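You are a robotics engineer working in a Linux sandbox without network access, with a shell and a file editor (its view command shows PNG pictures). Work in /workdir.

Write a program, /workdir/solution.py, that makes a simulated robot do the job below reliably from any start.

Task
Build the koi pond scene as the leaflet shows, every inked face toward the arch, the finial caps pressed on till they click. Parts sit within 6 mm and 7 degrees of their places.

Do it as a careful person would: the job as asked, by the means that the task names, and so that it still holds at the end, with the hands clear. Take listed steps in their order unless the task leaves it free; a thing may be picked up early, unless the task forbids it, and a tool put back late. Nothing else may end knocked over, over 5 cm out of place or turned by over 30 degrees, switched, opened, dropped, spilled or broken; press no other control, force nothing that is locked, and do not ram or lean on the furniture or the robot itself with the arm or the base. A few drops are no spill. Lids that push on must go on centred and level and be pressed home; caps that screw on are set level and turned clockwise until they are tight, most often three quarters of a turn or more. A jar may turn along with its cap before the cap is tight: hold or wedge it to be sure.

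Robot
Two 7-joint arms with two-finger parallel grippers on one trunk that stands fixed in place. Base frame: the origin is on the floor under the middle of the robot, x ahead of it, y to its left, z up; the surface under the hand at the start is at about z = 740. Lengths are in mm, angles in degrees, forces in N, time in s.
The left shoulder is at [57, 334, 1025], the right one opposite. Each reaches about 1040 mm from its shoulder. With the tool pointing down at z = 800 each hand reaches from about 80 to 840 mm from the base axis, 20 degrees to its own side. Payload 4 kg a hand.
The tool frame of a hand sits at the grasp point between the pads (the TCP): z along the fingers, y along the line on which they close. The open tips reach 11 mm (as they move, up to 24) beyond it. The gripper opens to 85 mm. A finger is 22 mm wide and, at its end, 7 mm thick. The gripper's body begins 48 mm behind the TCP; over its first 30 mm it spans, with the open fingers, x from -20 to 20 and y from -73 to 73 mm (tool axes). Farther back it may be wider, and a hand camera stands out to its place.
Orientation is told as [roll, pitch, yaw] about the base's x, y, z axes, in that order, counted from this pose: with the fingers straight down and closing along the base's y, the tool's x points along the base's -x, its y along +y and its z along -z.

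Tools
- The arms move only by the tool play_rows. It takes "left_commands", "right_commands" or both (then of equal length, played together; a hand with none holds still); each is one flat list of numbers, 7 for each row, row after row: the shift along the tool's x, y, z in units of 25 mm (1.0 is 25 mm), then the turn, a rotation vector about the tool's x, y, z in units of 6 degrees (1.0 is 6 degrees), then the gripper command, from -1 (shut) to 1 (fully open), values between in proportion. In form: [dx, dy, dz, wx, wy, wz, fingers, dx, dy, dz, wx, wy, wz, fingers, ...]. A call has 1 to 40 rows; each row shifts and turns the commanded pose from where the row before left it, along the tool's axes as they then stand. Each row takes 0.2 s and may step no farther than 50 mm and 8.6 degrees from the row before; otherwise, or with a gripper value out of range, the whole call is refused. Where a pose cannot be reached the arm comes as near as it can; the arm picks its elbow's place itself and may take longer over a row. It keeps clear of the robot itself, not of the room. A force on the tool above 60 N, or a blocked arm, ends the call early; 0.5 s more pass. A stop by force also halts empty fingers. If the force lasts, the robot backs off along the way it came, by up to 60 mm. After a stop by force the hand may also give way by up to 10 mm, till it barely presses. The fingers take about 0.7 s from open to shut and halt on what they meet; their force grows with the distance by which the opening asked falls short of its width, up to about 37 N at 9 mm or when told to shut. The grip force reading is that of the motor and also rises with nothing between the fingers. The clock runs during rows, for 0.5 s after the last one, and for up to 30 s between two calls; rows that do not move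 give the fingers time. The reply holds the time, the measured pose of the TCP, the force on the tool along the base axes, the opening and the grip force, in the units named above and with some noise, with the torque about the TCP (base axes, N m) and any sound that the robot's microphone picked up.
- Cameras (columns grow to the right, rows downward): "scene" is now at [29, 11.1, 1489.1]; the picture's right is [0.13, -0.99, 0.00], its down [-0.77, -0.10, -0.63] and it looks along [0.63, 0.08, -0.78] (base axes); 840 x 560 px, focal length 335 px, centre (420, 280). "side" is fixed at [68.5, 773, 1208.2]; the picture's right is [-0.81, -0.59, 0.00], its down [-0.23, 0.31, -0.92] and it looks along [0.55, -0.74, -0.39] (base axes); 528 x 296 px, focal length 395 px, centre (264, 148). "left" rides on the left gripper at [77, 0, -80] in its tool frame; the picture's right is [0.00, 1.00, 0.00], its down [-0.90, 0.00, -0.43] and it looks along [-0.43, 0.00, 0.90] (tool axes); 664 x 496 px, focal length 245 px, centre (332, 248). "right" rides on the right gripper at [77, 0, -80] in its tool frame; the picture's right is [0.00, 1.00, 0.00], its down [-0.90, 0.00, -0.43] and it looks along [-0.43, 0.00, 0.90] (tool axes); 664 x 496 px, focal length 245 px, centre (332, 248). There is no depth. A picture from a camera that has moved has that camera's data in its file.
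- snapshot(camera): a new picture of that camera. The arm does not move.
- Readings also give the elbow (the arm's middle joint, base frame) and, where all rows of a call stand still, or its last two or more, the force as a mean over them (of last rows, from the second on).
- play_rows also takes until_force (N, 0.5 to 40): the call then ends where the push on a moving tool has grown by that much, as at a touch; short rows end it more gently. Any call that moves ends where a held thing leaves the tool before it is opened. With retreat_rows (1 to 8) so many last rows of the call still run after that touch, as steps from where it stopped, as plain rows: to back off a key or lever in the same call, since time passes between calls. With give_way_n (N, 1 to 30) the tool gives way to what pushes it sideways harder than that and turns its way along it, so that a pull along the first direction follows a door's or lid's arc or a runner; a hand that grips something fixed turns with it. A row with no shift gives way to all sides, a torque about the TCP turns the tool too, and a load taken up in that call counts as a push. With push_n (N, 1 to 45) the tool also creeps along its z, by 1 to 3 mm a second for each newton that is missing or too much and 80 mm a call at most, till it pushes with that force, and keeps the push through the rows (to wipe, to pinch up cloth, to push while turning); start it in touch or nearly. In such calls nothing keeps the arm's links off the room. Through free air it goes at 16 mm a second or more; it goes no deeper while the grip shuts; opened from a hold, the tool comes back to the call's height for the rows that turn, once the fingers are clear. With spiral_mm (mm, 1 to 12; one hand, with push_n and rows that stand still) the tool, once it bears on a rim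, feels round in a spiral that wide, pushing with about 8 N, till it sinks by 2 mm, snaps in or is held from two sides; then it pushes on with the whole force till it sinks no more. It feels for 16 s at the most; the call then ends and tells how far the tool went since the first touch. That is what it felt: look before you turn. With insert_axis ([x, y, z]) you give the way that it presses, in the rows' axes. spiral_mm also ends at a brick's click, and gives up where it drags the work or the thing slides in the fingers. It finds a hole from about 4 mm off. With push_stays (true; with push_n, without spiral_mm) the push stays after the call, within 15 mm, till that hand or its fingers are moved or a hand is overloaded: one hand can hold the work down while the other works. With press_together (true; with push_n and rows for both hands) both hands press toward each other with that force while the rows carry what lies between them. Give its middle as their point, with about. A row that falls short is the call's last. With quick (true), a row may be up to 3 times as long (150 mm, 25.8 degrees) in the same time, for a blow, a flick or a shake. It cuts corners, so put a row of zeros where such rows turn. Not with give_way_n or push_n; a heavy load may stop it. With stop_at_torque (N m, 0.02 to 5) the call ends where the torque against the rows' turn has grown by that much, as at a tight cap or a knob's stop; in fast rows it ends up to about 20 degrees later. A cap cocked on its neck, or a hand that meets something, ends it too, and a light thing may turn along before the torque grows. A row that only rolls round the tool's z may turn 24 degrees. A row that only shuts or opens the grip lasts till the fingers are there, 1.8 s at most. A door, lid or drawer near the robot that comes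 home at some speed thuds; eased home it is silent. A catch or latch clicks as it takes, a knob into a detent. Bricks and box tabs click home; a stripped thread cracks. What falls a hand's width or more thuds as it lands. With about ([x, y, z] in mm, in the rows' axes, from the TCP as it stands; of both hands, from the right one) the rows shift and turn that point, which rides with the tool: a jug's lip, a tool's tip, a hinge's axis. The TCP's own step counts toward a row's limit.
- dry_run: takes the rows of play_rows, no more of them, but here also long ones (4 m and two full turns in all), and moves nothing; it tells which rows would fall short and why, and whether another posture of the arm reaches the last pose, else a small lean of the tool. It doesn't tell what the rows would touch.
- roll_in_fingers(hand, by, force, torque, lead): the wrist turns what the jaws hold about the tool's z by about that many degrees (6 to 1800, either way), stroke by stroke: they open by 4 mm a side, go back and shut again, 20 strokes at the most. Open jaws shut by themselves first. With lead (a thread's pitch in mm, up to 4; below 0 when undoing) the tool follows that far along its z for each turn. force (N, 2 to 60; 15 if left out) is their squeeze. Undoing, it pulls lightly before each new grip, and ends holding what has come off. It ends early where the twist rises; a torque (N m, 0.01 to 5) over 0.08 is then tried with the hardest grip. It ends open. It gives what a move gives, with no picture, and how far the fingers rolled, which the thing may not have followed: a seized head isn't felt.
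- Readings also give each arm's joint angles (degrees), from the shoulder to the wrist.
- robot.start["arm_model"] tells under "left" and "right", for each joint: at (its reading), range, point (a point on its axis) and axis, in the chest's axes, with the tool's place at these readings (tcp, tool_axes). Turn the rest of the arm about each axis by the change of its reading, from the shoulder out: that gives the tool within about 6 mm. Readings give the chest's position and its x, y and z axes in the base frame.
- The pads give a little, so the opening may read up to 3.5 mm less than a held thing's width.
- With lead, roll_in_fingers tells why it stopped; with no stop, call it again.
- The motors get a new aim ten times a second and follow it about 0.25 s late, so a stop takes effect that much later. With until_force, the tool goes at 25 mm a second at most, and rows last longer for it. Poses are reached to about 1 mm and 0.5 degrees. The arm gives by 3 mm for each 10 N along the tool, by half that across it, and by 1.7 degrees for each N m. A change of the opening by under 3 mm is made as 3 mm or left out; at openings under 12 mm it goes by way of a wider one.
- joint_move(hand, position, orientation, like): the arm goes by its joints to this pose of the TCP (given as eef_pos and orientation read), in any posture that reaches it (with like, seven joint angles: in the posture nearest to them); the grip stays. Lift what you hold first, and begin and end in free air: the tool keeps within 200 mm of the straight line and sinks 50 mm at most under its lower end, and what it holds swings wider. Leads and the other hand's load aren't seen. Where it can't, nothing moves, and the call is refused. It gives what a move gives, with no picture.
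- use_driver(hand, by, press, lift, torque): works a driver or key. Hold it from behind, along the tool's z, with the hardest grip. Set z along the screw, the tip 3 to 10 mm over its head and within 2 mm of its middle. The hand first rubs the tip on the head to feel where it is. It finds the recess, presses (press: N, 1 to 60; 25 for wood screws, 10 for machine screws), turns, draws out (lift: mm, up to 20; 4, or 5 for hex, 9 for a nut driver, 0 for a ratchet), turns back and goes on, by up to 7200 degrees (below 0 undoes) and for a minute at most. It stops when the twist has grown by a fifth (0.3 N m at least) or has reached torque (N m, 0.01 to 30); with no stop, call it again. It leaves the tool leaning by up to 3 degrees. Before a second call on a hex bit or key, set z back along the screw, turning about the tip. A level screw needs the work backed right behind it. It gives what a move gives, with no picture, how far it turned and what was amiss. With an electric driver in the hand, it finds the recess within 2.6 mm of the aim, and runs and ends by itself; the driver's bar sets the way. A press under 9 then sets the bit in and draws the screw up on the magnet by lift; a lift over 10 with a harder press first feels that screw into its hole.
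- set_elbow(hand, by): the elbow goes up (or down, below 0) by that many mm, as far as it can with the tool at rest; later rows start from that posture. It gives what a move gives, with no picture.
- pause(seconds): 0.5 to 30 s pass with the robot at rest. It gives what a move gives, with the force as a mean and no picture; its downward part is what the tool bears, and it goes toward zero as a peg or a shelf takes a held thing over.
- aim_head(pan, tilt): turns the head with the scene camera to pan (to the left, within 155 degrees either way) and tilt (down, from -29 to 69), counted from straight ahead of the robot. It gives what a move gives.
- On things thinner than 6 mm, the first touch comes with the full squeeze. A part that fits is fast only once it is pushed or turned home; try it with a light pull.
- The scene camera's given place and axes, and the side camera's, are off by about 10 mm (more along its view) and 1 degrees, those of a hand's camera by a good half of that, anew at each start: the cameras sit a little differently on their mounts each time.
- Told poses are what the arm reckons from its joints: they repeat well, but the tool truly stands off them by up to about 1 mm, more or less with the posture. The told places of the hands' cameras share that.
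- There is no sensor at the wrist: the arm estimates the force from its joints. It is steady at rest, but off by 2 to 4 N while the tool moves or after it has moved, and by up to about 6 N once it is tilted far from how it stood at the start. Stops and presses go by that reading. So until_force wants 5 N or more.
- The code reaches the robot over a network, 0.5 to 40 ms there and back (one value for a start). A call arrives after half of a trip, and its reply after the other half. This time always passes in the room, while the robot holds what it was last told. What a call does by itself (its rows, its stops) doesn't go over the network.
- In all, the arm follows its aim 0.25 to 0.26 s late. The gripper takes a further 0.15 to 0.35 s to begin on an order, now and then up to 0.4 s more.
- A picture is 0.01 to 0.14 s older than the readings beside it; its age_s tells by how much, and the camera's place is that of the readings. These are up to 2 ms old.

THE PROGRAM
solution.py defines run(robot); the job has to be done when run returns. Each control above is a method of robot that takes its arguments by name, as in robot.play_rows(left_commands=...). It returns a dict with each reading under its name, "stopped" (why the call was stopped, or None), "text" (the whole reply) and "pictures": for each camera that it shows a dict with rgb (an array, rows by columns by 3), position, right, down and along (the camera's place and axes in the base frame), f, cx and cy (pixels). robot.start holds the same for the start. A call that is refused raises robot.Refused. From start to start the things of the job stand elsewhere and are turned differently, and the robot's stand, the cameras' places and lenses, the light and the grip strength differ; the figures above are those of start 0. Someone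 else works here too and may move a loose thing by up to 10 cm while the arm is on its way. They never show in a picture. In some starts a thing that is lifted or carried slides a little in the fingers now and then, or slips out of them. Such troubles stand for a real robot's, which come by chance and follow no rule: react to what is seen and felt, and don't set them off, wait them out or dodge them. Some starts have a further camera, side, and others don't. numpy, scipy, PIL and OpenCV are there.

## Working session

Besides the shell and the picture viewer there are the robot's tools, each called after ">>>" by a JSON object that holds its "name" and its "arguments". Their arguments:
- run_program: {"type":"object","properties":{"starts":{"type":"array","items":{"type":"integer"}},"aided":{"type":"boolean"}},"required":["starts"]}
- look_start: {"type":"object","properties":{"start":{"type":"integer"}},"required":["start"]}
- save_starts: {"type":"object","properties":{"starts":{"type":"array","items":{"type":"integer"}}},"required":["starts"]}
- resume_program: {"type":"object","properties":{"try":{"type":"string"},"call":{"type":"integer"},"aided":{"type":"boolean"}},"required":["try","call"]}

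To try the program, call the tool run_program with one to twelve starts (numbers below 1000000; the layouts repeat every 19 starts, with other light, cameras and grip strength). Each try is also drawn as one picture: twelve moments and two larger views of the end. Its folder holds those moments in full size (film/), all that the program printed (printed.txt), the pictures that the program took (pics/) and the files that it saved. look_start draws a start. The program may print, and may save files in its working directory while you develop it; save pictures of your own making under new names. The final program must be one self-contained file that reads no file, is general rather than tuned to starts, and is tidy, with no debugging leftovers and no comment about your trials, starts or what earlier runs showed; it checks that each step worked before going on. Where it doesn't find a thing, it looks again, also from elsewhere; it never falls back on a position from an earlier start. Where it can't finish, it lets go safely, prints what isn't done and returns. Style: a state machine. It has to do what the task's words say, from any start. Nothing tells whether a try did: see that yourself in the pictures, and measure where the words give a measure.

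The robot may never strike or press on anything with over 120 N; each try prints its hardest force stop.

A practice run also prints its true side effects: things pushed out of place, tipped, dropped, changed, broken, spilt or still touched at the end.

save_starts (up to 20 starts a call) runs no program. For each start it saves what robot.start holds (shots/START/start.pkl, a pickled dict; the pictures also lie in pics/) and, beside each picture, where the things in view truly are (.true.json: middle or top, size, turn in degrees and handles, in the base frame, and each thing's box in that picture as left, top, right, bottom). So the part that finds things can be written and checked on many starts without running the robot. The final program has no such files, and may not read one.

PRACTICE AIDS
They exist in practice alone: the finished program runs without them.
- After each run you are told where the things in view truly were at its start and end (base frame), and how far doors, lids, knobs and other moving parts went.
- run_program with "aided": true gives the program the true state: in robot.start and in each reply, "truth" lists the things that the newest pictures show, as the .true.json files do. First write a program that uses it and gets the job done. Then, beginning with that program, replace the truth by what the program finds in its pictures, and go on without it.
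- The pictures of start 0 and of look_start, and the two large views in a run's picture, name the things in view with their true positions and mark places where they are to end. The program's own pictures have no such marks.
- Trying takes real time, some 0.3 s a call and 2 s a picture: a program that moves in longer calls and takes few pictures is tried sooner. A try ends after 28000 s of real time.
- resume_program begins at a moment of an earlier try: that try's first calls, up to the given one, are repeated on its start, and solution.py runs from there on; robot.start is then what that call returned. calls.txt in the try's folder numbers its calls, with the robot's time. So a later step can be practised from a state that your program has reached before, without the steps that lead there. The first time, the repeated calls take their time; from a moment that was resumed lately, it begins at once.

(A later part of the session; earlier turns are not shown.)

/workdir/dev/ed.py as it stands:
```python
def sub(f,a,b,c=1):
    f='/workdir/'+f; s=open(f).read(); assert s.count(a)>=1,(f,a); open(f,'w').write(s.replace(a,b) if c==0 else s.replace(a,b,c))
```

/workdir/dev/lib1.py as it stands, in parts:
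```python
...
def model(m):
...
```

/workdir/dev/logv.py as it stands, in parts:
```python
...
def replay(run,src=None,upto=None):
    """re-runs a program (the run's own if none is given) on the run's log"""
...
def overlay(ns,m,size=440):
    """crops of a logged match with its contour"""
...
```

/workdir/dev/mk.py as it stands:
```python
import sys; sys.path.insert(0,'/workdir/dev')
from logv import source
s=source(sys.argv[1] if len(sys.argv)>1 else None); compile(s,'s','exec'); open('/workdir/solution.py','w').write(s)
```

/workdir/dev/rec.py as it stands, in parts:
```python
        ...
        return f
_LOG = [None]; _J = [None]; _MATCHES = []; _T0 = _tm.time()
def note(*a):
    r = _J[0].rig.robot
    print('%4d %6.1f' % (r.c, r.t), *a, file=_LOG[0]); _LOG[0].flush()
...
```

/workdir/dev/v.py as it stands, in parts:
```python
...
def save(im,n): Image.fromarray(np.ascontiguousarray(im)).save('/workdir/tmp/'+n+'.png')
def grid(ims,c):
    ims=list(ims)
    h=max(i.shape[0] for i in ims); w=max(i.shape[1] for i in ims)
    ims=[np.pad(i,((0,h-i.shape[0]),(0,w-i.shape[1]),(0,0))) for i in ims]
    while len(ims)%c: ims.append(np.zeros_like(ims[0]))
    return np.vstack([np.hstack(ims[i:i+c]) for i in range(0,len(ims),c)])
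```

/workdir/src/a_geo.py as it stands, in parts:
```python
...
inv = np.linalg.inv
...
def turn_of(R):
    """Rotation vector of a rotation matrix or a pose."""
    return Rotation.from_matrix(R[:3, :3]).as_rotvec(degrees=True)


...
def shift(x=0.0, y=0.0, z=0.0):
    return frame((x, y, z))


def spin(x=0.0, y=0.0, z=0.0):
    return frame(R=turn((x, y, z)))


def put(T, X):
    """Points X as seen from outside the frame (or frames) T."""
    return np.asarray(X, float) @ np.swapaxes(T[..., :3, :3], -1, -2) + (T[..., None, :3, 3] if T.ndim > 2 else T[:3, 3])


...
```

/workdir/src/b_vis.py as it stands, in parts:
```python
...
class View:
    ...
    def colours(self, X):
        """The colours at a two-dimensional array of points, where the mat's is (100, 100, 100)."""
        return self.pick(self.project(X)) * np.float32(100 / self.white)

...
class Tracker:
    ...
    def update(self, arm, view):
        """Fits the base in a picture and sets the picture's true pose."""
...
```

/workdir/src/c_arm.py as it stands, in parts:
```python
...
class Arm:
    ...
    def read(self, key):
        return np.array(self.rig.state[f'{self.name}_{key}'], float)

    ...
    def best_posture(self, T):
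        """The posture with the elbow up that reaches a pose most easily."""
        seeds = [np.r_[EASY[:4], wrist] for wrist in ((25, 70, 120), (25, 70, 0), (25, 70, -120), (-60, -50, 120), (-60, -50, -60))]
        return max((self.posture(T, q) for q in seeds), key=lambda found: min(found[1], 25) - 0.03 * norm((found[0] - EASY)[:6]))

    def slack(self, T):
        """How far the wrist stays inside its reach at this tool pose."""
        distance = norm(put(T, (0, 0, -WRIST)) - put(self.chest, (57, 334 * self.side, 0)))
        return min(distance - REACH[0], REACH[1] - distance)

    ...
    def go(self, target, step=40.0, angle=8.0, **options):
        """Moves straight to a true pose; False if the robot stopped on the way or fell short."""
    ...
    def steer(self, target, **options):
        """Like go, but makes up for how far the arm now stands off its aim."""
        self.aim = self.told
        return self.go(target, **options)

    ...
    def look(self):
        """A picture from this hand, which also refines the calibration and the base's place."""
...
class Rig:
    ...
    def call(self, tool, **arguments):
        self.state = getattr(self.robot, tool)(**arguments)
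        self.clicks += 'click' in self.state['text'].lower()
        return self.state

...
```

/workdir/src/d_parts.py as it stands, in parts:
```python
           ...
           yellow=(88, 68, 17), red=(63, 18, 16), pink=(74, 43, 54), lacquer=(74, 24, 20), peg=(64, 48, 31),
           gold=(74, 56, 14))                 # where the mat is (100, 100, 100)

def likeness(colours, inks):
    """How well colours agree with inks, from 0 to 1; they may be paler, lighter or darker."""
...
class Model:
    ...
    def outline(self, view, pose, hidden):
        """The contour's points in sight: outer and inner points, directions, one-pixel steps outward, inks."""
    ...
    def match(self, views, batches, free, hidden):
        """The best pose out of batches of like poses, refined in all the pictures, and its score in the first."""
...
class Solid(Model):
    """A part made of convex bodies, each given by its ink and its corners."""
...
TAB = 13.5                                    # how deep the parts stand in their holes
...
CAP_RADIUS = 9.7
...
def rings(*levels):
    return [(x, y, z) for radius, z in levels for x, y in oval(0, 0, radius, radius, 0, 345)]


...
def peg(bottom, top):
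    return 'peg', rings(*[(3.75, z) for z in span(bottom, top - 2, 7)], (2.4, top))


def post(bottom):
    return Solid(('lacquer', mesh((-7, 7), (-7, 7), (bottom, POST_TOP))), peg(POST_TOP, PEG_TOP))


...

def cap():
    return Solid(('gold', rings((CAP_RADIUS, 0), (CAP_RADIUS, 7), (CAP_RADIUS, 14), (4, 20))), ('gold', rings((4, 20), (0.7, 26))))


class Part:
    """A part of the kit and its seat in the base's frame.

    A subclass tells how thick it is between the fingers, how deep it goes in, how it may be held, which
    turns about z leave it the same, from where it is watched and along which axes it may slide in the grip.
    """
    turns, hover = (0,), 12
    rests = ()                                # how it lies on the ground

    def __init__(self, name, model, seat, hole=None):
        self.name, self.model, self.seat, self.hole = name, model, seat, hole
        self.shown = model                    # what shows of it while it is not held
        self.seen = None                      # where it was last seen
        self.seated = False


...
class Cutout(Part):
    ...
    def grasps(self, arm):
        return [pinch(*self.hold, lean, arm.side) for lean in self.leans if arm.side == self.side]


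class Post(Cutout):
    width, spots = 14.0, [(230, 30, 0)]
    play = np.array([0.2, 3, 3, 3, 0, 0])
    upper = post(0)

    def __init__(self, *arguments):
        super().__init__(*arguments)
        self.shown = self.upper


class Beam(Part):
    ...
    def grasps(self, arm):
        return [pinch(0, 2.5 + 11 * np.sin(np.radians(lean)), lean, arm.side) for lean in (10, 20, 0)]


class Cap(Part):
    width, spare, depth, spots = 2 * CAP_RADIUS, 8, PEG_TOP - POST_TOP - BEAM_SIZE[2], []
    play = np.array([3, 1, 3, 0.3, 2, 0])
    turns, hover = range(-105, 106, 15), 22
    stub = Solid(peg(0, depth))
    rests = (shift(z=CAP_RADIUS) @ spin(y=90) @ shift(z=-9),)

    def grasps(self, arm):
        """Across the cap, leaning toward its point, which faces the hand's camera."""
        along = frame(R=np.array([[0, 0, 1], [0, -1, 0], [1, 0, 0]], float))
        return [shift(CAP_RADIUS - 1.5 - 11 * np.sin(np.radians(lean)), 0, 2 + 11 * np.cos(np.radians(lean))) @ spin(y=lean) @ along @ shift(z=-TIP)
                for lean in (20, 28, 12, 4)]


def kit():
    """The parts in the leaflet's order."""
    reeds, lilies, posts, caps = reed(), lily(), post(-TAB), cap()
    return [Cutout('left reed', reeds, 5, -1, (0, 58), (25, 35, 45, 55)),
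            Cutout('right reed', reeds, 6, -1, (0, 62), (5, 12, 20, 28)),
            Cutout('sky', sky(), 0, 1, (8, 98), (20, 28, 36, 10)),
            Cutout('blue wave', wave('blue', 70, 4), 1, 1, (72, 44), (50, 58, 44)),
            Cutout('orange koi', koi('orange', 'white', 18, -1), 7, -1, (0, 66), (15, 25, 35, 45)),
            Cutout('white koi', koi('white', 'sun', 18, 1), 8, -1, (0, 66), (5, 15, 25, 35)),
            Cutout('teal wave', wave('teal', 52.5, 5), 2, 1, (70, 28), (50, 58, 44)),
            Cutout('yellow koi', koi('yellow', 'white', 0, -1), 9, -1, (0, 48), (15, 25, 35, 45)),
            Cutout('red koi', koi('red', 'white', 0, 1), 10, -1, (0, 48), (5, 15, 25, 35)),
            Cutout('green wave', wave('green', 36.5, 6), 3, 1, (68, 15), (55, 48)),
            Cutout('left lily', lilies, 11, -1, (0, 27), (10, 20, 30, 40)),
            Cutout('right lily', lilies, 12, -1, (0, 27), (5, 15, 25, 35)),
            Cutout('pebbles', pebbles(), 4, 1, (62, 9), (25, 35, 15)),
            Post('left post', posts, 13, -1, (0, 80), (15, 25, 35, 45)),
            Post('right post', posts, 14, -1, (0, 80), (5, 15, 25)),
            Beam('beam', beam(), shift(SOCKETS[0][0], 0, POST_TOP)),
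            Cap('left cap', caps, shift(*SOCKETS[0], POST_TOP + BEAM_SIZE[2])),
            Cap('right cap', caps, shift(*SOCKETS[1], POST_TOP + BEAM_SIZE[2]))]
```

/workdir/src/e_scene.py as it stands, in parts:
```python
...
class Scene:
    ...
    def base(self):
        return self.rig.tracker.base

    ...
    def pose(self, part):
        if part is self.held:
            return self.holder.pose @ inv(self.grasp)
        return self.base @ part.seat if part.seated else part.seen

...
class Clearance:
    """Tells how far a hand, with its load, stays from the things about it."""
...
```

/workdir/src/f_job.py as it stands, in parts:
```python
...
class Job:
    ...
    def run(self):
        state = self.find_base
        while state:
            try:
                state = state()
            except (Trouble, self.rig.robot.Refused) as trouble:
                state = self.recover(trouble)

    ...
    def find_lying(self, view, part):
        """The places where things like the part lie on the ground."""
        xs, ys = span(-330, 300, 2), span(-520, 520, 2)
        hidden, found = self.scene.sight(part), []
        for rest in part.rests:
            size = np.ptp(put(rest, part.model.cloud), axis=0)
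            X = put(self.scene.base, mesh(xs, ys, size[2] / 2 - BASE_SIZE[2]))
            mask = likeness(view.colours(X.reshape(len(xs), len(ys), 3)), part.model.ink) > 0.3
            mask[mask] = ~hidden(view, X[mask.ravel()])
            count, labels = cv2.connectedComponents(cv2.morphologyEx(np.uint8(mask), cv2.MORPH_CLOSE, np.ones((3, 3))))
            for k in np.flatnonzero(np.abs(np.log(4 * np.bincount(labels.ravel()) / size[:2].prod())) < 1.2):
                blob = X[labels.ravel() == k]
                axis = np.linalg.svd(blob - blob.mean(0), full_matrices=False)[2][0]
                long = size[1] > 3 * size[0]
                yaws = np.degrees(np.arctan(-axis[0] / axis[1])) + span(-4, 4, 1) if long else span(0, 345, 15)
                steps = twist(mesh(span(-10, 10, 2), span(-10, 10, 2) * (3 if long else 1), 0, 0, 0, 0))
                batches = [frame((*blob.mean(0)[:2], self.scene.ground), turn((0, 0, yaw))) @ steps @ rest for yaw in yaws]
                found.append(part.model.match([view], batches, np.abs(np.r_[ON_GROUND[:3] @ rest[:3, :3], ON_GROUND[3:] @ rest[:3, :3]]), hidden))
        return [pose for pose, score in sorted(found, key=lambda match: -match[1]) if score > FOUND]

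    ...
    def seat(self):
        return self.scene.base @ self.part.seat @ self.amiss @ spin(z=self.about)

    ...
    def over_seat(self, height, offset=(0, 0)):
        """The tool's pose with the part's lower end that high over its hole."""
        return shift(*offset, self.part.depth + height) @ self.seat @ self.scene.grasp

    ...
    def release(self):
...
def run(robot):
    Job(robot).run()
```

```bash
cd /workdir/dev && cat > t8.py <<'E'
from logv import *; from v import *
ns,views,job=replay('012*'); globals().update({k:ns[k] for k in 'shift put frame spin inv likeness looking Clearance rel'.split()})
M=ns['_MATCHES']; m=M[-2]; ims=[i for m in M[-2:]+[(*m[:3],job.scene.pose(job.part),*m[4:])] for i in overlay(ns,m)]+[np.uint8(views[-1].rgb[::-1,::-1])]
save(grid(ims,2),'ov')
part=job.part; arm=job.rig.right
for grasp in part.grasps(arm):
  pick=part.seen@grasp; og=Clearance(job.scene,arm,part.width+8,part,False); 
  print(og(pick),arm.slack(pick),arm.best_posture(pick))
  job.scene.held=None; sg=Clearance(job.scene,arm,part.width+9,part,False)
  for about in range(0,106,15):
    T=job.scene.base@part.seat@spin(z=about)@shift(z=5)@grasp; q,e=arm.best_posture(T); print('  ',about,round(sg(T),1),round(arm.slack(T)),q.round(),round(e))
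E
python t8.py
```

```text
the left cap is not seen in the fingers
-11.725239602693819 202.24987184026463 (array([-14.29,  53.77, -32.15,  89.28,  11.29,  54.37, -62.57]), np.float64(55.71509297313793))
   0 7.5 169 [  62.   57.  -17.   82.   99.   74. -134.] 41
   15 7.5 219 [  49.   54.  -30.   98.  120.   72. -139.] 36
   30 7.5 166 [  39.   52.  -32.  109.  140.   64. -144.] 31
   45 7.5 141 [ 36.  47. -20. 114. -12. -52.  20.] 31
   60 7.6 152 [  4.  63. -57. 111.  -2. -39.  53.] 34
   75 8.0 196 [ -1.  62. -51. 103.  45. -21.  15.] 42
   90 8.2 198 [-10.  82. -78.  88.  27.  16.  58.] 44
   105 8.0 120 [ -4.  82. -73.  69.   2.  42.  87.] 44
-15.866863463312711 176.00886293500548 (array([-17.15,  58.41, -33.38,  83.08,   6.86,  61.86, -56.81]), np.float64(55.13884176112759))
   0 8.0 162 [  60.   54.  -19.   80.   91.   69. -126.] 48
   15 7.7 228 [  47.   51.  -33.   95.  111.   65. -130.] 45
   30 7.7 183 [  39.   47.  -32.  106.  129.   52. -135.] 39
   45 7.7 161 [ 38.  41. -16. 111. -18. -35.  21.] 34
   60 7.8 171 [ 25.  43. -22. 108.  19. -29.   5.] 37
   75 7.9 211 [  0.  58. -53.  99.  38.  -8.  17.] 46
   90 8.5 188 [ -6.  73. -71.  86.  21.  19.  56.] 53
   105 7.9 116 [ -1.  74. -67.  67.   2.  44.  81.] 52
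-5.0100459761976595 227.84712888060136 (array([-16.65,  53.77, -42.3 ,  94.79,  29.64,  50.81, -80.77]), np.float64(50.206940965944085))
   0 7.6 172 [  64.   61.  -17.   83.  106.   81. -140.] 35
   15 7.4 214 [  50.   60.  -30.   99.  128.   83. -145.] 30
   30 7.3 158 [  38.   58.  -34.  111.  149.   78. -147.] 26
   45 7.3 132 [ 35.  53. -21. 116.  -7. -67.  19.] 29
   60 3.0 144 [  4.  68. -54. 113.  12. -49.  47.] 32
   75 -0.7 190 [-10.  83. -72. 104.  19. -18.  64.] 41
   90 0.5 201 [-11.  87. -77.  89.  -7.  13.  96.] 39
   105 -0.7 121 [ -6.  90. -79.  69.   3.  42.  92.] 36
0.24155547724973303 207.94512900860417 (array([-12.  ,  50.23, -40.03, 100.05,  37.62,  46.04, -91.51]), np.float64(44.946926986627204))
   0 7.1 168 [  63.   67.  -18.   82.  113.   90. -144.] 27
   15 7.1 217 [  51.   65.  -29.   99.  135.   92. -149.] 25
   30 1.3 160 [ 45.  62. -24. 111. -27. -87.  23.] 30
   45 1.2 134 [ 20.  70. -44. 115.   2. -81.  41.] 30
   60 0.4 146 [  4.  74. -51. 113.  24. -59.  43.] 32
   75 -15.9 193 [-10.  90. -72. 103.  40. -23.  51.] 36
   90 -18.9 198 [-13. 100. -87.  88.  12.  14.  90.] 26
   105 -15.9 117 [ -6.  91. -73.  67. -17.  45. 109.] 35
```

View /workdir/tmp/ov.png

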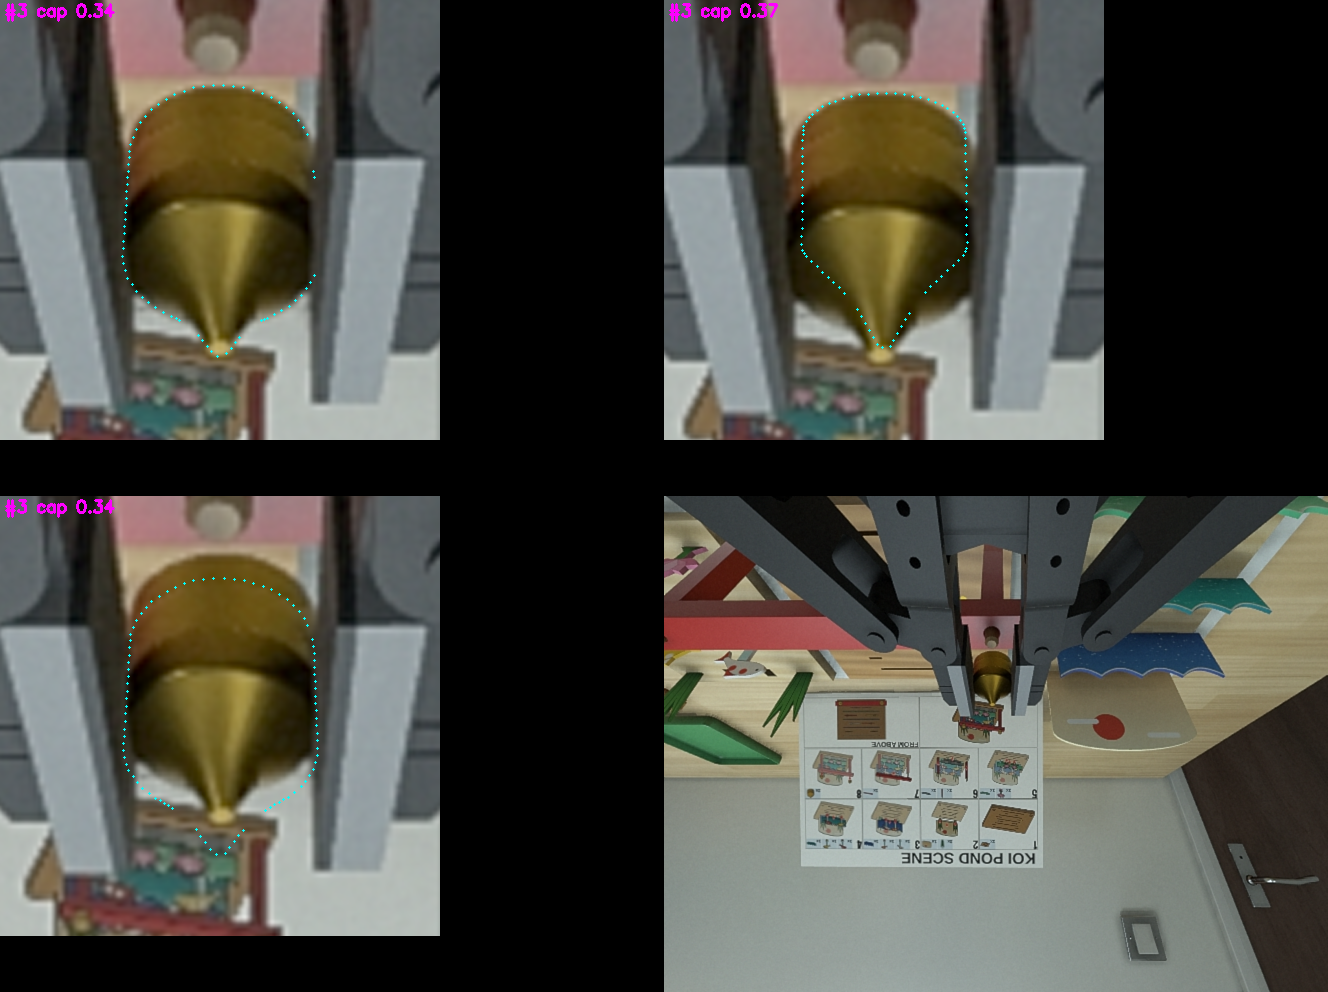

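```bash
cd /workdir && PYTHONPATH=dev python - <<'E'
from ed import sub
f='src/d_parts.py'
sub(f,'gold=(74, 56, 14))  ','gold=(74, 56, 14), shaded_gold=(34, 24, 5))  ')
sub(f,'''def cap():
    return Solid(('gold', rings((CAP_RADIUS, 0), (CAP_RADIUS, 7), (CAP_RADIUS, 14), (4, 20))), ('gold', rings((4, 20), (0.7, 26))))''',
'''def cap(ink):
    return Solid((ink, rings((CAP_RADIUS, 0), (CAP_RADIUS, 7), (CAP_RADIUS, 14), (4, 20))), (ink, rings((4, 20), (0.7, 26))))''')
sub(f,"post(-TAB), cap()","post(-TAB), cap('shaded_gold')")
sub(f,'''        self.shown = model                    # what shows of it while it is not held
''','''        self.shown = self.shown or model
''')
sub(f,'''    rests = ()                                # how it lies on the ground
''','''    rests = ()                                # how it lies on the ground
    shown = None                              # its looks while it is not held, if they differ
''')
sub(f,'''    upper = post(0)

    def __init__(self, *arguments):
        super().__init__(*arguments)
        self.shown = self.upper
''','''    shown = post(0)
''')
sub(f,'''    stub = Solid(peg(0, depth))
''','''    shown, stub = cap('gold'), Solid(peg(0, depth))
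''')
f='src/f_job.py'
sub(f,'part.model.ink','part.shown.ink')
sub(f,'found.append(part.model.match(','found.append(part.shown.match(')
E
cat > dev/j2.py <<'E'
RESUME = ('012*', 203)
def setup(job):
    for p in job.scene.parts[:13]: job.failures[p] = 9
def main(job): job.find_base = lambda: job.align; job.run()
E
python dev/mk.py j2.py
```

```text
(no output)
```

>>> {"name": "resume_program", "arguments": {"try": "012_start0", "call": 203}}

```text
start 0: the program ran to its end; ended at 321 s after 39 calls; force stops 0; side effects: pond finial0 is still touched; picture: runs/013_start0/film.png
truly, at the start (base frame, mm): sky panel middle [700.0, 355.0, 822.0], turned -90.0 degrees; reed cutout middle [700.0, -75.0, 813.0], turned -90.0 degrees; reed cutout middle [700.0, -235.0, 813.0], turned -90.0 degrees; wave panel middle [640.0, 355.0, 794.0], turned -90.0 degrees; koi cutout middle [625.0, -235.0, 801.0], turned -90.0 degrees; koi cutout middle [625.0, -65.0, 801.0], turned -90.0 degrees; wave panel middle [580.0, 355.0, 786.0], turned -90.0 degrees; koi cutout middle [625.0, -150.0, 792.0], turned -90.0 degrees; koi cutout middle [550.0, -235.0, 792.0], turned -90.0 degrees; wave panel middle [520.0, 355.0, 778.0], turned -90.0 degrees; lily cutout middle [550.0, -70.0, 782.0], turned -90.0 degrees; lily cutout middle [550.0, -150.0, 782.0], turned -90.0 degrees; pebble panel middle [460.0, 355.0, 771.0], turned -90.0 degrees; arch post middle [700.0, -128.0, 829.0], turned -90.0 degrees; arch post middle [700.0, -182.0, 829.0], turned -90.0 degrees; arch beam middle [468.0, 100.0, 757.0], turned -90.0 degrees
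truly, at the end (base frame, mm): sky panel middle [700.0, 355.0, 822.0], turned -90.0 degrees; reed cutout middle [700.0, -75.0, 813.0], turned -90.0 degrees; wave panel middle [640.0, 355.0, 794.0], turned -90.0 degrees; koi cutout middle [625.0, -235.0, 801.0], turned -90.0 degrees; koi cutout middle [625.0, -65.0, 801.0], turned -90.0 degrees; wave panel middle [580.0, 355.0, 786.0], turned -90.0 degrees; koi cutout middle [625.0, -150.0, 792.0], turned -90.0 degrees; koi cutout middle [550.0, -235.0, 792.0], turned -90.0 degrees; wave panel middle [520.0, 355.0, 778.0], turned -90.0 degrees; lily cutout middle [550.0, -70.0, 782.0], turned -90.0 degrees; lily cutout middle [550.0, -150.0, 782.0], turned -90.0 degrees; pebble panel middle [460.0, 355.0, 771.0], turned -90.0 degrees; arch post middle [539.0, 1.0, 832.0], turned -90.0 degrees; arch post middle [539.0, 199.0, 832.0], turned -90.0 degrees; arch beam middle [539.0, 100.0, 892.0], turned -90.0 degrees; finial cap middle [538.0, 1.0, 940.0], turned -96.0 degrees
the right cap is not seen in the fingers
```

```bash
cd /workdir && cat runs/013_start0/notes.txt | cut -c1-260
```

```text
 203    0.0 ALIGN left cap [-0.29  0.63 30.59 -0.36 -0.31 -0.22] real 54
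 205  254.9   look right #1 0 10 [615.43 100.01 768.1    0.01] err [ 0.15 -0.02 -0.54] q [  73   62   -2   83  103   79 -145]
 205  254.9     match cap 1 0.49 [-75.81  99.72 163.03  -0.62  -9.73   0.04]
 205  254.9     match cap 1 0.59 [-61.   100.29 145.74   0.11  -4.98   0.09]
 205  254.9   gauge slide [ 15.35   0.97 -16.28   0.29  -4.59   0.01] at [15.    1.29 14.74  0.11 -4.98  0.09]
 205  254.9     match peg 1 0.47 [-74.79  98.69 131.     0.     0.     0.  ]
 205  254.9 INSERT left cap [13.79  1.6  14.74  0.11 -4.98  0.09] real 57
 208  258.9     play_rows right {'until_force': 6} None [] F [0.1, -0.3, 0.2] op 19.5 z 933.7 q [  72   60   -4   84  100   77 -143]
 208  258.9 PRESS left cap [ 0.11 -0.37  0.72 -0.17 -0.09 -0.2 ] real 62
 209  263.0     play_rows right {'until_force': 15} None [] F [1.2, -1.7, 0.3] op 19.5 z 921.2 q [  72   62   -4   84  100   77 -144]
 210  267.1     play_rows right {'until_force': 15} None [] F [1.0, -2.6, 9.5] op 19.5 z 916.2 q [  73   63   -3   83  100   78 -146]
 211  271.3     play_rows right {'until_force': 10} stopped in row 18 (right hand): the force on the tool changed by as much as was asked; the [] F [0.6, -2.0, 1.8] op 19.5 z 914.3 q [  73   64   -3   83  101   78 -147]
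 212  272.0 RELEASE left cap [  2.4    1.49 -17.79   0.66  -1.78  -0.36] real 94
 213  273.3     play_rows right {} None ['heard: thud'] F [1.0, -1.9, 2.1] op 28.4 z 913.9 q [  73   64   -3   83  101   78 -147]
 213  273.3     grip right 28.4 28.4 0.1
 214  274.6 LOCATE right cap  real 100
 216  274.6     no route right [-189.44 -320.41   71.4 ] slack 87
 222  285.4   look right #2 0 11 [615.43 100.01 768.1    0.01] err [ 0.83 -0.06  0.14] q [  58   38   57  125  -58   36 -141]
 222  285.4     match cap 1 0.80 [-171.51 -333.7   -10.16  -80.39   61.36   80.39]
 222  285.4   plan right about 75 grasp [-18.11   0.    20.55] [ 0.94  0.   -0.34] [0.34 0.   0.94]
 222  285.4 PICK right cap  real 119
 224  285.4     no route right [-176.93 -313.88   67.95] slack 160
 227  302.1     joint_move right {} None [] F [-0.4, -1.3, 0.0] op 84.8 z 1058.7 q [-30   6 -40 103  25  72  88]
 231  306.1   look right #3 0 0 [615.43 100.01 768.1    0.01] err [ 0.11  0.62 -0.14] q [  8  38 -36 110  49  58  33]
 231  306.1     match cap 1 0.87 [-172.39 -333.33  -10.16  -79.87   61.76   79.87]
 231  306.1     match cap 2 0.86 [-172.2  -333.55   -9.97  -80.54   61.24   80.54]
 233  309.8     play_rows right {'until_force': 12} None [] F [-0.1, -1.2, -0.4] op 26.7 z 775.7 q [ 11  45 -31 112  55  51  26]
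 234  311.1     grip right 0 19.5 36.4
 235  312.4 CARRY right cap [-249.66   34.02 -119.81  -23.73   87.59   23.88] real 161
 240  319.8 ALIGN right cap [ 0.71  0.43 30.12  0.14  0.02 -0.06] real 174
 242  320.8   look right #4 96 109 [615.84 100.12 768.18  -0.02] err [ 0.72 -0.17  0.22] q [-38  74 -77 114  34   3  47]
 242  320.8     match cap 1 0.40 [-77.5  -99.19 161.5   11.99 -15.2   74.31]
 242  320.8     match cap 1 0.41 [-74.38 -87.77 152.95  17.31 -22.82  73.44]
 242  320.8 RECOVER right cap the right cap is not seen in the fingers [ 0.22  1.25 29.85  0.16  0.15 -0.02] real 176
```

```bash
cd /workdir/dev && cat > t8.py <<'E'
from logv import *; from v import *
ns,views,job=replay('013*'); globals().update({k:ns[k] for k in 'shift put frame spin inv likeness looking Clearance rel'.split()})
M=ns['_MATCHES']; m=M[-2]; ims=[i for m in M[:3]+M[-2:]+[(*m[:3],job.scene.pose(job.part),*m[4:])] for i in overlay(ns,m)]
save(grid(ims,3),'ov')
for m in M[0],M[-2]:
    n,model,vs,T,sc,hid,name=m; v=vs[0]
    X,inner,_,across,inks=model.outline(v,T,hid)
    a,b=(v.colours(put(T[None],P))[0] for P in (inner-1.5*across,X+1.5*across))
    for i in range(0,len(X),5): print(X[i].round(),a[i].round(),b[i].round(),likeness(a[i][None],inks[i][None]))
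E
python t8.py
```

```text
the right cap is not seen in the fingers
[ -0. -10.  14.] [12.  8.  1.] [12. 11.  8.] [0.29]
[-3. -9. 11.] [1. 0. 0.] [15. 14. 11.] [0.]
[-3. -9.  6.] [19.  9.  3.] [16. 14.  9.] [0.12]
[-3. -9.  1.] [23. 10.  2.] [16. 12.  9.] [0.07]
[-6. -8.  0.] [43. 24.  6.] [107.  85.  65.] [0.57]
[-9. -4.  0.] [55. 36.  9.] [97. 77. 56.] [0.71]
[-10.   1.   0.] [52. 34. 10.] [104.  83.  60.] [0.74]
[-8.  6.  0.] [43. 28.  5.] [96. 76. 59.] [0.91]
[-2.  9.  0.] [19. 14.  6.] [24. 20. 17.] [0.75]
[ 6.  7. 14.] [21. 16.  5.] [99. 94. 91.] [0.83]
[ 9.  3. 14.] [27. 20.  5.] [54. 43. 32.] [0.93]
[ 7. -7. 14.] [33. 26. 13.] [49. 38. 26.] [0.98]
[ 2. -9. 14.] [12.  9.  1.] [14. 12.  9.] [0.29]
[ 0.  1. 26.] [53. 40.  5.] [66. 51. 23.] [0.7]
[ -0. -10.  14.] [11.  9.  6.] [23. 19. 15.] [0.25]
[-5. -8. 14.] [48. 34. 18.] [41. 31. 20.] [0.7]
[-5. -8.  9.] [61. 44. 24.] [95. 77. 59.] [0.48]
[-5. -8.  4.] [68. 48. 25.] [108.  87.  66.] [0.4]
[-6. -8.  0.] [80. 54. 27.] [79. 47. 33.] [0.27]
[-9. -4.  0.] [81. 51. 23.] [90. 62. 47.] [0.24]
[-10.   1.   0.] [85. 62. 33.] [50. 39. 26.] [0.24]
[-8.  6.  0.] [80. 59. 31.] [62. 21. 18.] [0.28]
[-4.  9.  0.] [65. 51. 31.] [54. 29. 23.] [0.37]
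[-3.  9.  4.] [46. 38. 24.] [28. 23. 18.] [0.53]
[-3.  9.  9.] [35. 29. 19.] [27. 22. 19.] [0.55]
[-3.  9. 14.] [23. 19. 12.] [29. 24. 21.] [0.63]
[ 5.  8. 14.] [13.  8.  2.] [16. 14.  8.] [0.34]
[ 8.  5. 14.] [34. 23.  7.] [50. 29. 12.] [0.97]
[10.  0. 14.] [55. 43. 16.] [77. 56. 28.] [0.63]
[ 9. -5. 14.] [49. 37. 16.] [69. 53. 31.] [0.75]
[ 5. -8. 14.] [11.  6.  1.] [12.  8.  1.] [0.18]
[  0. -10.  14.] [9. 7. 4.] [22. 18. 15.] [0.23]
```

View /workdir/tmp/ov.png

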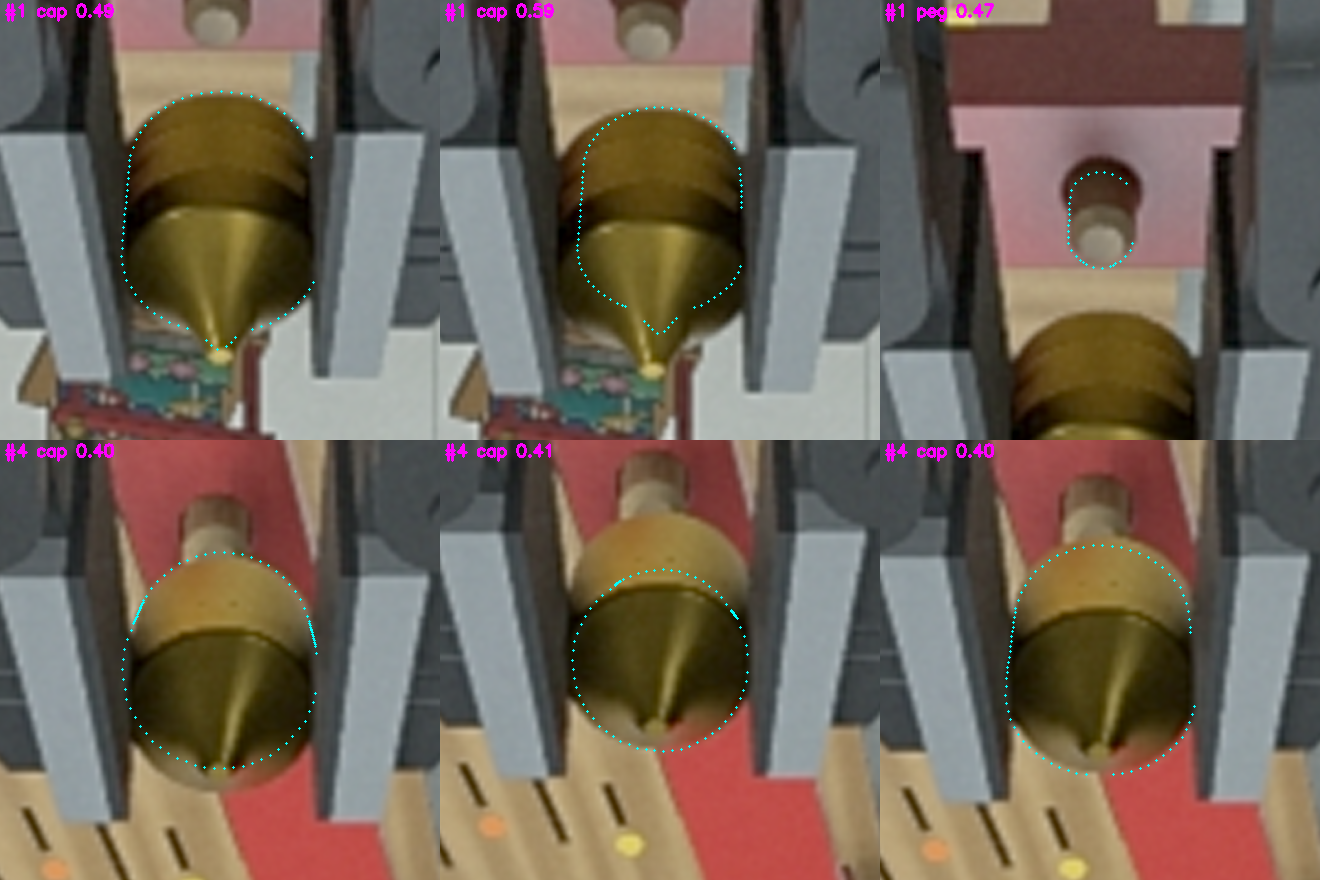

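```bash
cd /workdir && cat > dev/j2.py <<'E'
RESUME = ('013*', 240)
def main(job):
    arm = job.arm; part = job.part
    def truth():
        r = job.rig.robot.snapshot(camera='right'); note([(t['name'], t.get('middle')) for t in r.get('truth', []) if 'cap' in t['name'] or 'post' in t['name']] if r.get('truth') and 'name' in r['truth'][0] else r.get('truth'), 'est', job.scene.pose(part) @ (0, 0, 13, 1))
    own = arm.look(); truth()
    R = job.seat[:3, :3]
    def at(): D = inv(job.seat) @ job.scene.pose(part); return np.r_[D[:3, 3], turn_of(D)]
    for off in (4, 0), (-3, 0), (2, 0), (-2, 0), (0, 2), (0, -2), (1, 0), (-1, 0), (0, 0):
        o = (R @ (*off, 0))[:2]
        arm.steer(job.over_seat(5, o), step=4); arm.steer(job.over_seat(2.5, o), step=2)
        arm.go(job.over_seat(-12, o), step=1, until_force=6)
        job.rig.call('pause', seconds=0.5)
        note('offset', off, at(), arm.read('wrist_force'))
        if job.rig.clicks: break
        if off != (0, 0): arm.steer(shift(z=14 - at()[2]) @ arm.pose, step=3)
    truth()
    for k in range(16):
        arm.go(shift(z=-0.7) @ arm.error @ arm.aim); job.rig.call('pause', seconds=0.5); note('push', k, at(), arm.read('wrist_force'), job.rig.clicks)
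        if arm.read('wrist_force')[2] > 45: break
    truth()
    note(job.rig.state['text'])
    arm.steer(shift(z=1) @ arm.pose); job.release(); arm.look(); truth()
E
python dev/mk.py j2.py
```

```text
(no output)
```

>>> {"name": "resume_program", "arguments": {"try": "013_start0", "call": 240, "aided": true}}

```text
start 0: the program ran to its end; ended at 413 s after 87 calls; force stops 0; side effects: none; picture: runs/014_start0/film.png
truly, at the start (base frame, mm): sky panel middle [700.0, 355.0, 822.0], turned -90.0 degrees; reed cutout middle [700.0, -75.0, 813.0], turned -90.0 degrees; reed cutout middle [700.0, -235.0, 813.0], turned -90.0 degrees; wave panel middle [640.0, 355.0, 794.0], turned -90.0 degrees; koi cutout middle [625.0, -235.0, 801.0], turned -90.0 degrees; koi cutout middle [625.0, -65.0, 801.0], turned -90.0 degrees; wave panel middle [580.0, 355.0, 786.0], turned -90.0 degrees; koi cutout middle [625.0, -150.0, 792.0], turned -90.0 degrees; koi cutout middle [550.0, -235.0, 792.0], turned -90.0 degrees; wave panel middle [520.0, 355.0, 778.0], turned -90.0 degrees; lily cutout middle [550.0, -70.0, 782.0], turned -90.0 degrees; lily cutout middle [550.0, -150.0, 782.0], turned -90.0 degrees; pebble panel middle [460.0, 355.0, 771.0], turned -90.0 degrees; arch post middle [700.0, -128.0, 829.0], turned -90.0 degrees; arch post middle [700.0, -182.0, 829.0], turned -90.0 degrees; arch beam middle [468.0, 100.0, 757.0], turned -90.0 degrees
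truly, at the end (base frame, mm): sky panel middle [700.0, 355.0, 822.0], turned -90.0 degrees; reed cutout middle [700.0, -75.0, 813.0], turned -90.0 degrees; reed cutout middle [700.0, -235.0, 813.0], turned -90.0 degrees; wave panel middle [640.0, 355.0, 794.0], turned -90.0 degrees; koi cutout middle [625.0, -65.0, 801.0], turned -90.0 degrees; wave panel middle [580.0, 355.0, 786.0], turned -90.0 degrees; koi cutout middle [550.0, -235.0, 792.0], turned -90.0 degrees; wave panel middle [520.0, 355.0, 778.0], turned -90.0 degrees; lily cutout middle [550.0, -70.0, 782.0], turned -90.0 degrees; lily cutout middle [550.0, -150.0, 782.0], turned -90.0 degrees; pebble panel middle [460.0, 355.0, 771.0], turned -90.0 degrees; arch post middle [539.0, 1.0, 832.0], turned -90.0 degrees; arch post middle [539.0, 199.0, 832.0], turned -90.0 degrees; arch beam middle [539.0, 100.0, 892.0], turned -90.0 degrees; finial cap middle [539.0, 1.0, 913.0], turned -94.0 degrees; finial cap middle [485.0, 178.0, 759.0], turned -90.0 degrees
```

```bash
cd /workdir && cat runs/014_start0/notes.txt | cut -c1-330
```

```text
 242  319.3   look right #1 96 110 [615.71 100.04 768.14   0.  ] err [ 0.69 -0.18  0.34] q [-38  74 -77 114  34   3  47]
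 243  319.3 [('arch post', None), ('arch post', None)] est [538.04   1.23 942.68   1.  ]
 246  324.6     play_rows right {'until_force': 6} stopped in row 7 (right hand): the force on the tool changed by as much as was asked; the  [] F [-0.7, -2.6, -0.9] op 19.5 z 930.2 q [-37  76 -75 114  36   0  48]
 247  325.6 offset (4, 0) [ 3.78 -1.26 10.85 -0.26  0.23 -0.47] [-0.1 -2.2 -1.3]
 251  330.2     play_rows right {'until_force': 6} stopped in row 7 (right hand): the force on the tool changed by as much as was asked; the  [] F [-0.4, -1.8, -0.3] op 19.5 z 929.9 q [-38  76 -76 114  36   2  48]
 252  331.2 offset (-3, 0) [-2.6   0.2  10.57  0.12 -0.17  0.06] [-0.3 -1.8 -0.2]
 256  335.7     play_rows right {'until_force': 6} stopped in row 6 (right hand): the force on the tool changed by as much as was asked; the  [] F [-0.9, -2.4, -0.5] op 19.5 z 930.1 q [-37  76 -75 114  36   1  48]
 257  336.7 offset (2, 0) [ 2.92 -0.35 10.71 -0.26  0.03 -0.07] [-0.9 -2.4 -0.9]
 261  342.9     play_rows right {'until_force': 6} stopped in row 15 (right hand): the force on the tool changed by as much as was asked; the [] F [-0.8, -1.5, 0.1] op 19.5 z 922.6 q [-38  77 -75 114  36   1  49]
 262  343.9 offset (-2, 0) [-1.97 -0.49  3.29  0.09 -0.26  0.06] [ 0.1 -0.2 -0.6]
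 266  350.0     play_rows right {'until_force': 6} stopped in row 13 (right hand): the force on the tool changed by as much as was asked; the [] F [-0.3, -0.9, 0.7] op 19.5 z 922.7 q [-37  77 -74 114  36   1  48]
 267  351.0 offset (0, 2) [-0.01  2.06  3.26  0.02 -0.16 -0.02] [-0.1 -0.9  0.2]
 271  357.2     play_rows right {'until_force': 6} stopped in row 13 (right hand): the force on the tool changed by as much as was asked; the [] F [-1.6, -0.8, 0.8] op 19.5 z 922.8 q [-37  77 -75 114  36   1  48]
 272  358.2 offset (0, -2) [ 0.36 -1.64  3.5  -0.22  0.03 -0.08] [-1.5 -0.9  0.6]
 276  364.3     play_rows right {'until_force': 6} stopped in row 13 (right hand): the force on the tool changed by as much as was asked; the [] F [-0.5, -1.6, 0.0] op 19.5 z 922.7 q [-37  77 -75 114  36   2  48]
 277  365.3 offset (1, 0) [ 1.29 -0.4   3.36 -0.02 -0.16  0.28] [-0.6 -1.7 -0.4]
 281  371.6     play_rows right {'until_force': 6} stopped in row 14 (right hand): the force on the tool changed by as much as was asked; the [] F [-0.2, -0.5, 0.3] op 19.5 z 922.8 q [-37  77 -74 115  36   0  48]
 282  372.6 offset (-1, 0) [-0.66  0.27  3.4   0.05  0.04 -0.33] [-0.2 -0.5  0.2]
 286  378.9     play_rows right {'until_force': 6} stopped in row 14 (right hand): the force on the tool changed by as much as was asked; the [] F [0.0, -0.7, 0.4] op 19.5 z 922.4 q [-37  78 -75 114  37   1  48]
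 287  379.9 offset (0, 0) [-0.1   0.43  3.14  0.15  0.24  0.15] [-0.3 -1.  -0.4]
 288  379.9 [('arch post', None), ('arch post', None)] est [539.32   1.1  915.28   1.  ]
 290  381.6 push 0 [-0.06  0.42  3.07  0.12  0.14  0.16] [-0.4 -1.1  1.8] 0
 292  383.4 push 1 [0.09 0.3  3.   0.09 0.04 0.06] [-0.2 -1.2  3.5] 0
 294  385.1 push 2 [0.09 0.3  3.   0.09 0.04 0.06] [-0.2 -1.2  3.5] 0
 296  386.8 push 3 [-0.05  0.96  2.93  0.02 -0.06  0.08] [-0.2 -1.2  5.7] 0
 298  388.6 push 4 [-0.46  0.45  3.09  0.02 -0.26  0.18] [-0.6 -0.9  7.8] 0
 300  390.3 push 5 [-0.46  0.45  3.09  0.02 -0.26  0.18] [-0.8 -1.   7.7] 0
 302  392.1 push 6 [ 0.06  0.11  3.02 -0.05 -0.36  0.09] [-0.4 -0.9  9.6] 0
 304  393.8 push 7 [ 0.16  0.53  2.82 -0.12 -0.36  0.1 ] [-0.3 -0.9 10.8] 0
 306  395.5 push 8 [ 0.19  0.53  2.85 -0.12 -0.46  0.1 ] [-0.2 -0.9 10.8] 0
 308  397.2 push 9 [ 0.34 -0.28  2.69 -0.15 -0.56  0.11] [-0.7 -1.  12.2] 0
 310  399.0 push 10 [-0.04 -0.31  2.62 -0.25 -0.67  0.12] [-1.1 -0.6 13.6] 0
 312  400.7 push 11 [ 0.51 -0.06  2.52 -0.25 -0.67  0.12] [-1.  -0.8 13.9] 0
 313  401.4     play_rows right {} None ['heard: snap'] F [-0.8, -1.1, 14.0] op 19.5 z 920.8 q [-38  78 -75 114  37   1  48]
 314  402.4 push 12 [-0.07  0.21  1.61 -0.18 -0.66  0.11] [-0.8 -1.2 13.8] 0
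 316  404.2 push 13 [-0.26  0.25  1.65 -0.21 -0.76  0.12] [-0.9 -1.1 15.4] 0
 318  405.9 push 14 [-0.26  0.25  1.65 -0.21 -0.76  0.12] [-0.9 -1.1 15.3] 0
 320  407.6 push 15 [-0.44  0.27  1.58 -0.28 -0.87  0.13] [-0.8 -1.3 16.9] 0
 321  407.6 [('arch post', None), ('arch post', None)] est [539.22   0.51 913.72   1.  ]
 321  407.6 time_s: 407.6
left_eef_pos: [416.8, 359.3, 1057.4]
left_orientation: [-0.2, -10.1, 0.0]
left_wrist_force: [0.4, 0.1, -0.4]
left_mean force: [0.48, 0.13, -0.46]
left_ft_torque: [-0.19, 0.27, 0.11]
left_opening: 85.1
left_grasp_force: 0.1
left_joint angles: [-67.4, 42.6, -111.2, 103.8, 46.6, 86.7, 132.6]
left_elbow: [154.9, 595.0, 1337.9]
right_eef_pos: [533.8, -16.9, 920.7]
right_orientation: [1.0, 70.8, -103.8]
right_wrist_force: [-0.8, -1.3, 16.9]
right_mean force: [-0.83, -1.12, 16.98]
right_ft_torque: [0.28, -0.14, -0.23]
right_opening: 19.5
right_grasp_force: 36.6
right_joint angles: [-37.6, 78.3, -74.8, 114.3, 37.1, 1.0, 48.7]
right_elbow: [379.0, -588.8, 1116.1]
chest position: [-0.4, 0.1, 1024.8]
chest axes: [[1.0, 0.0, 0.0003], [0.0, 1.0, 0.0], [-0.0003, 0.0, 1.0]]
head pan, tilt: [7.5, 50.9]
 322  408.4 RELEASE right cap [ 0.1   0.44  1.54 -0.24 -0.77  0.12] real 289
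 323  410.7     grip right 28.4 28.7 0.1
 326  413.0   look right #5 113 124 [615.89 100.11 768.11   0.02] err [ 0.74 -0.13  0.15] q [-38  76 -76 114  36   2  47]
 327  413.0 [('arch post', None), ('arch post', None)] est [539.93   1.08 912.11   1.  ]
```

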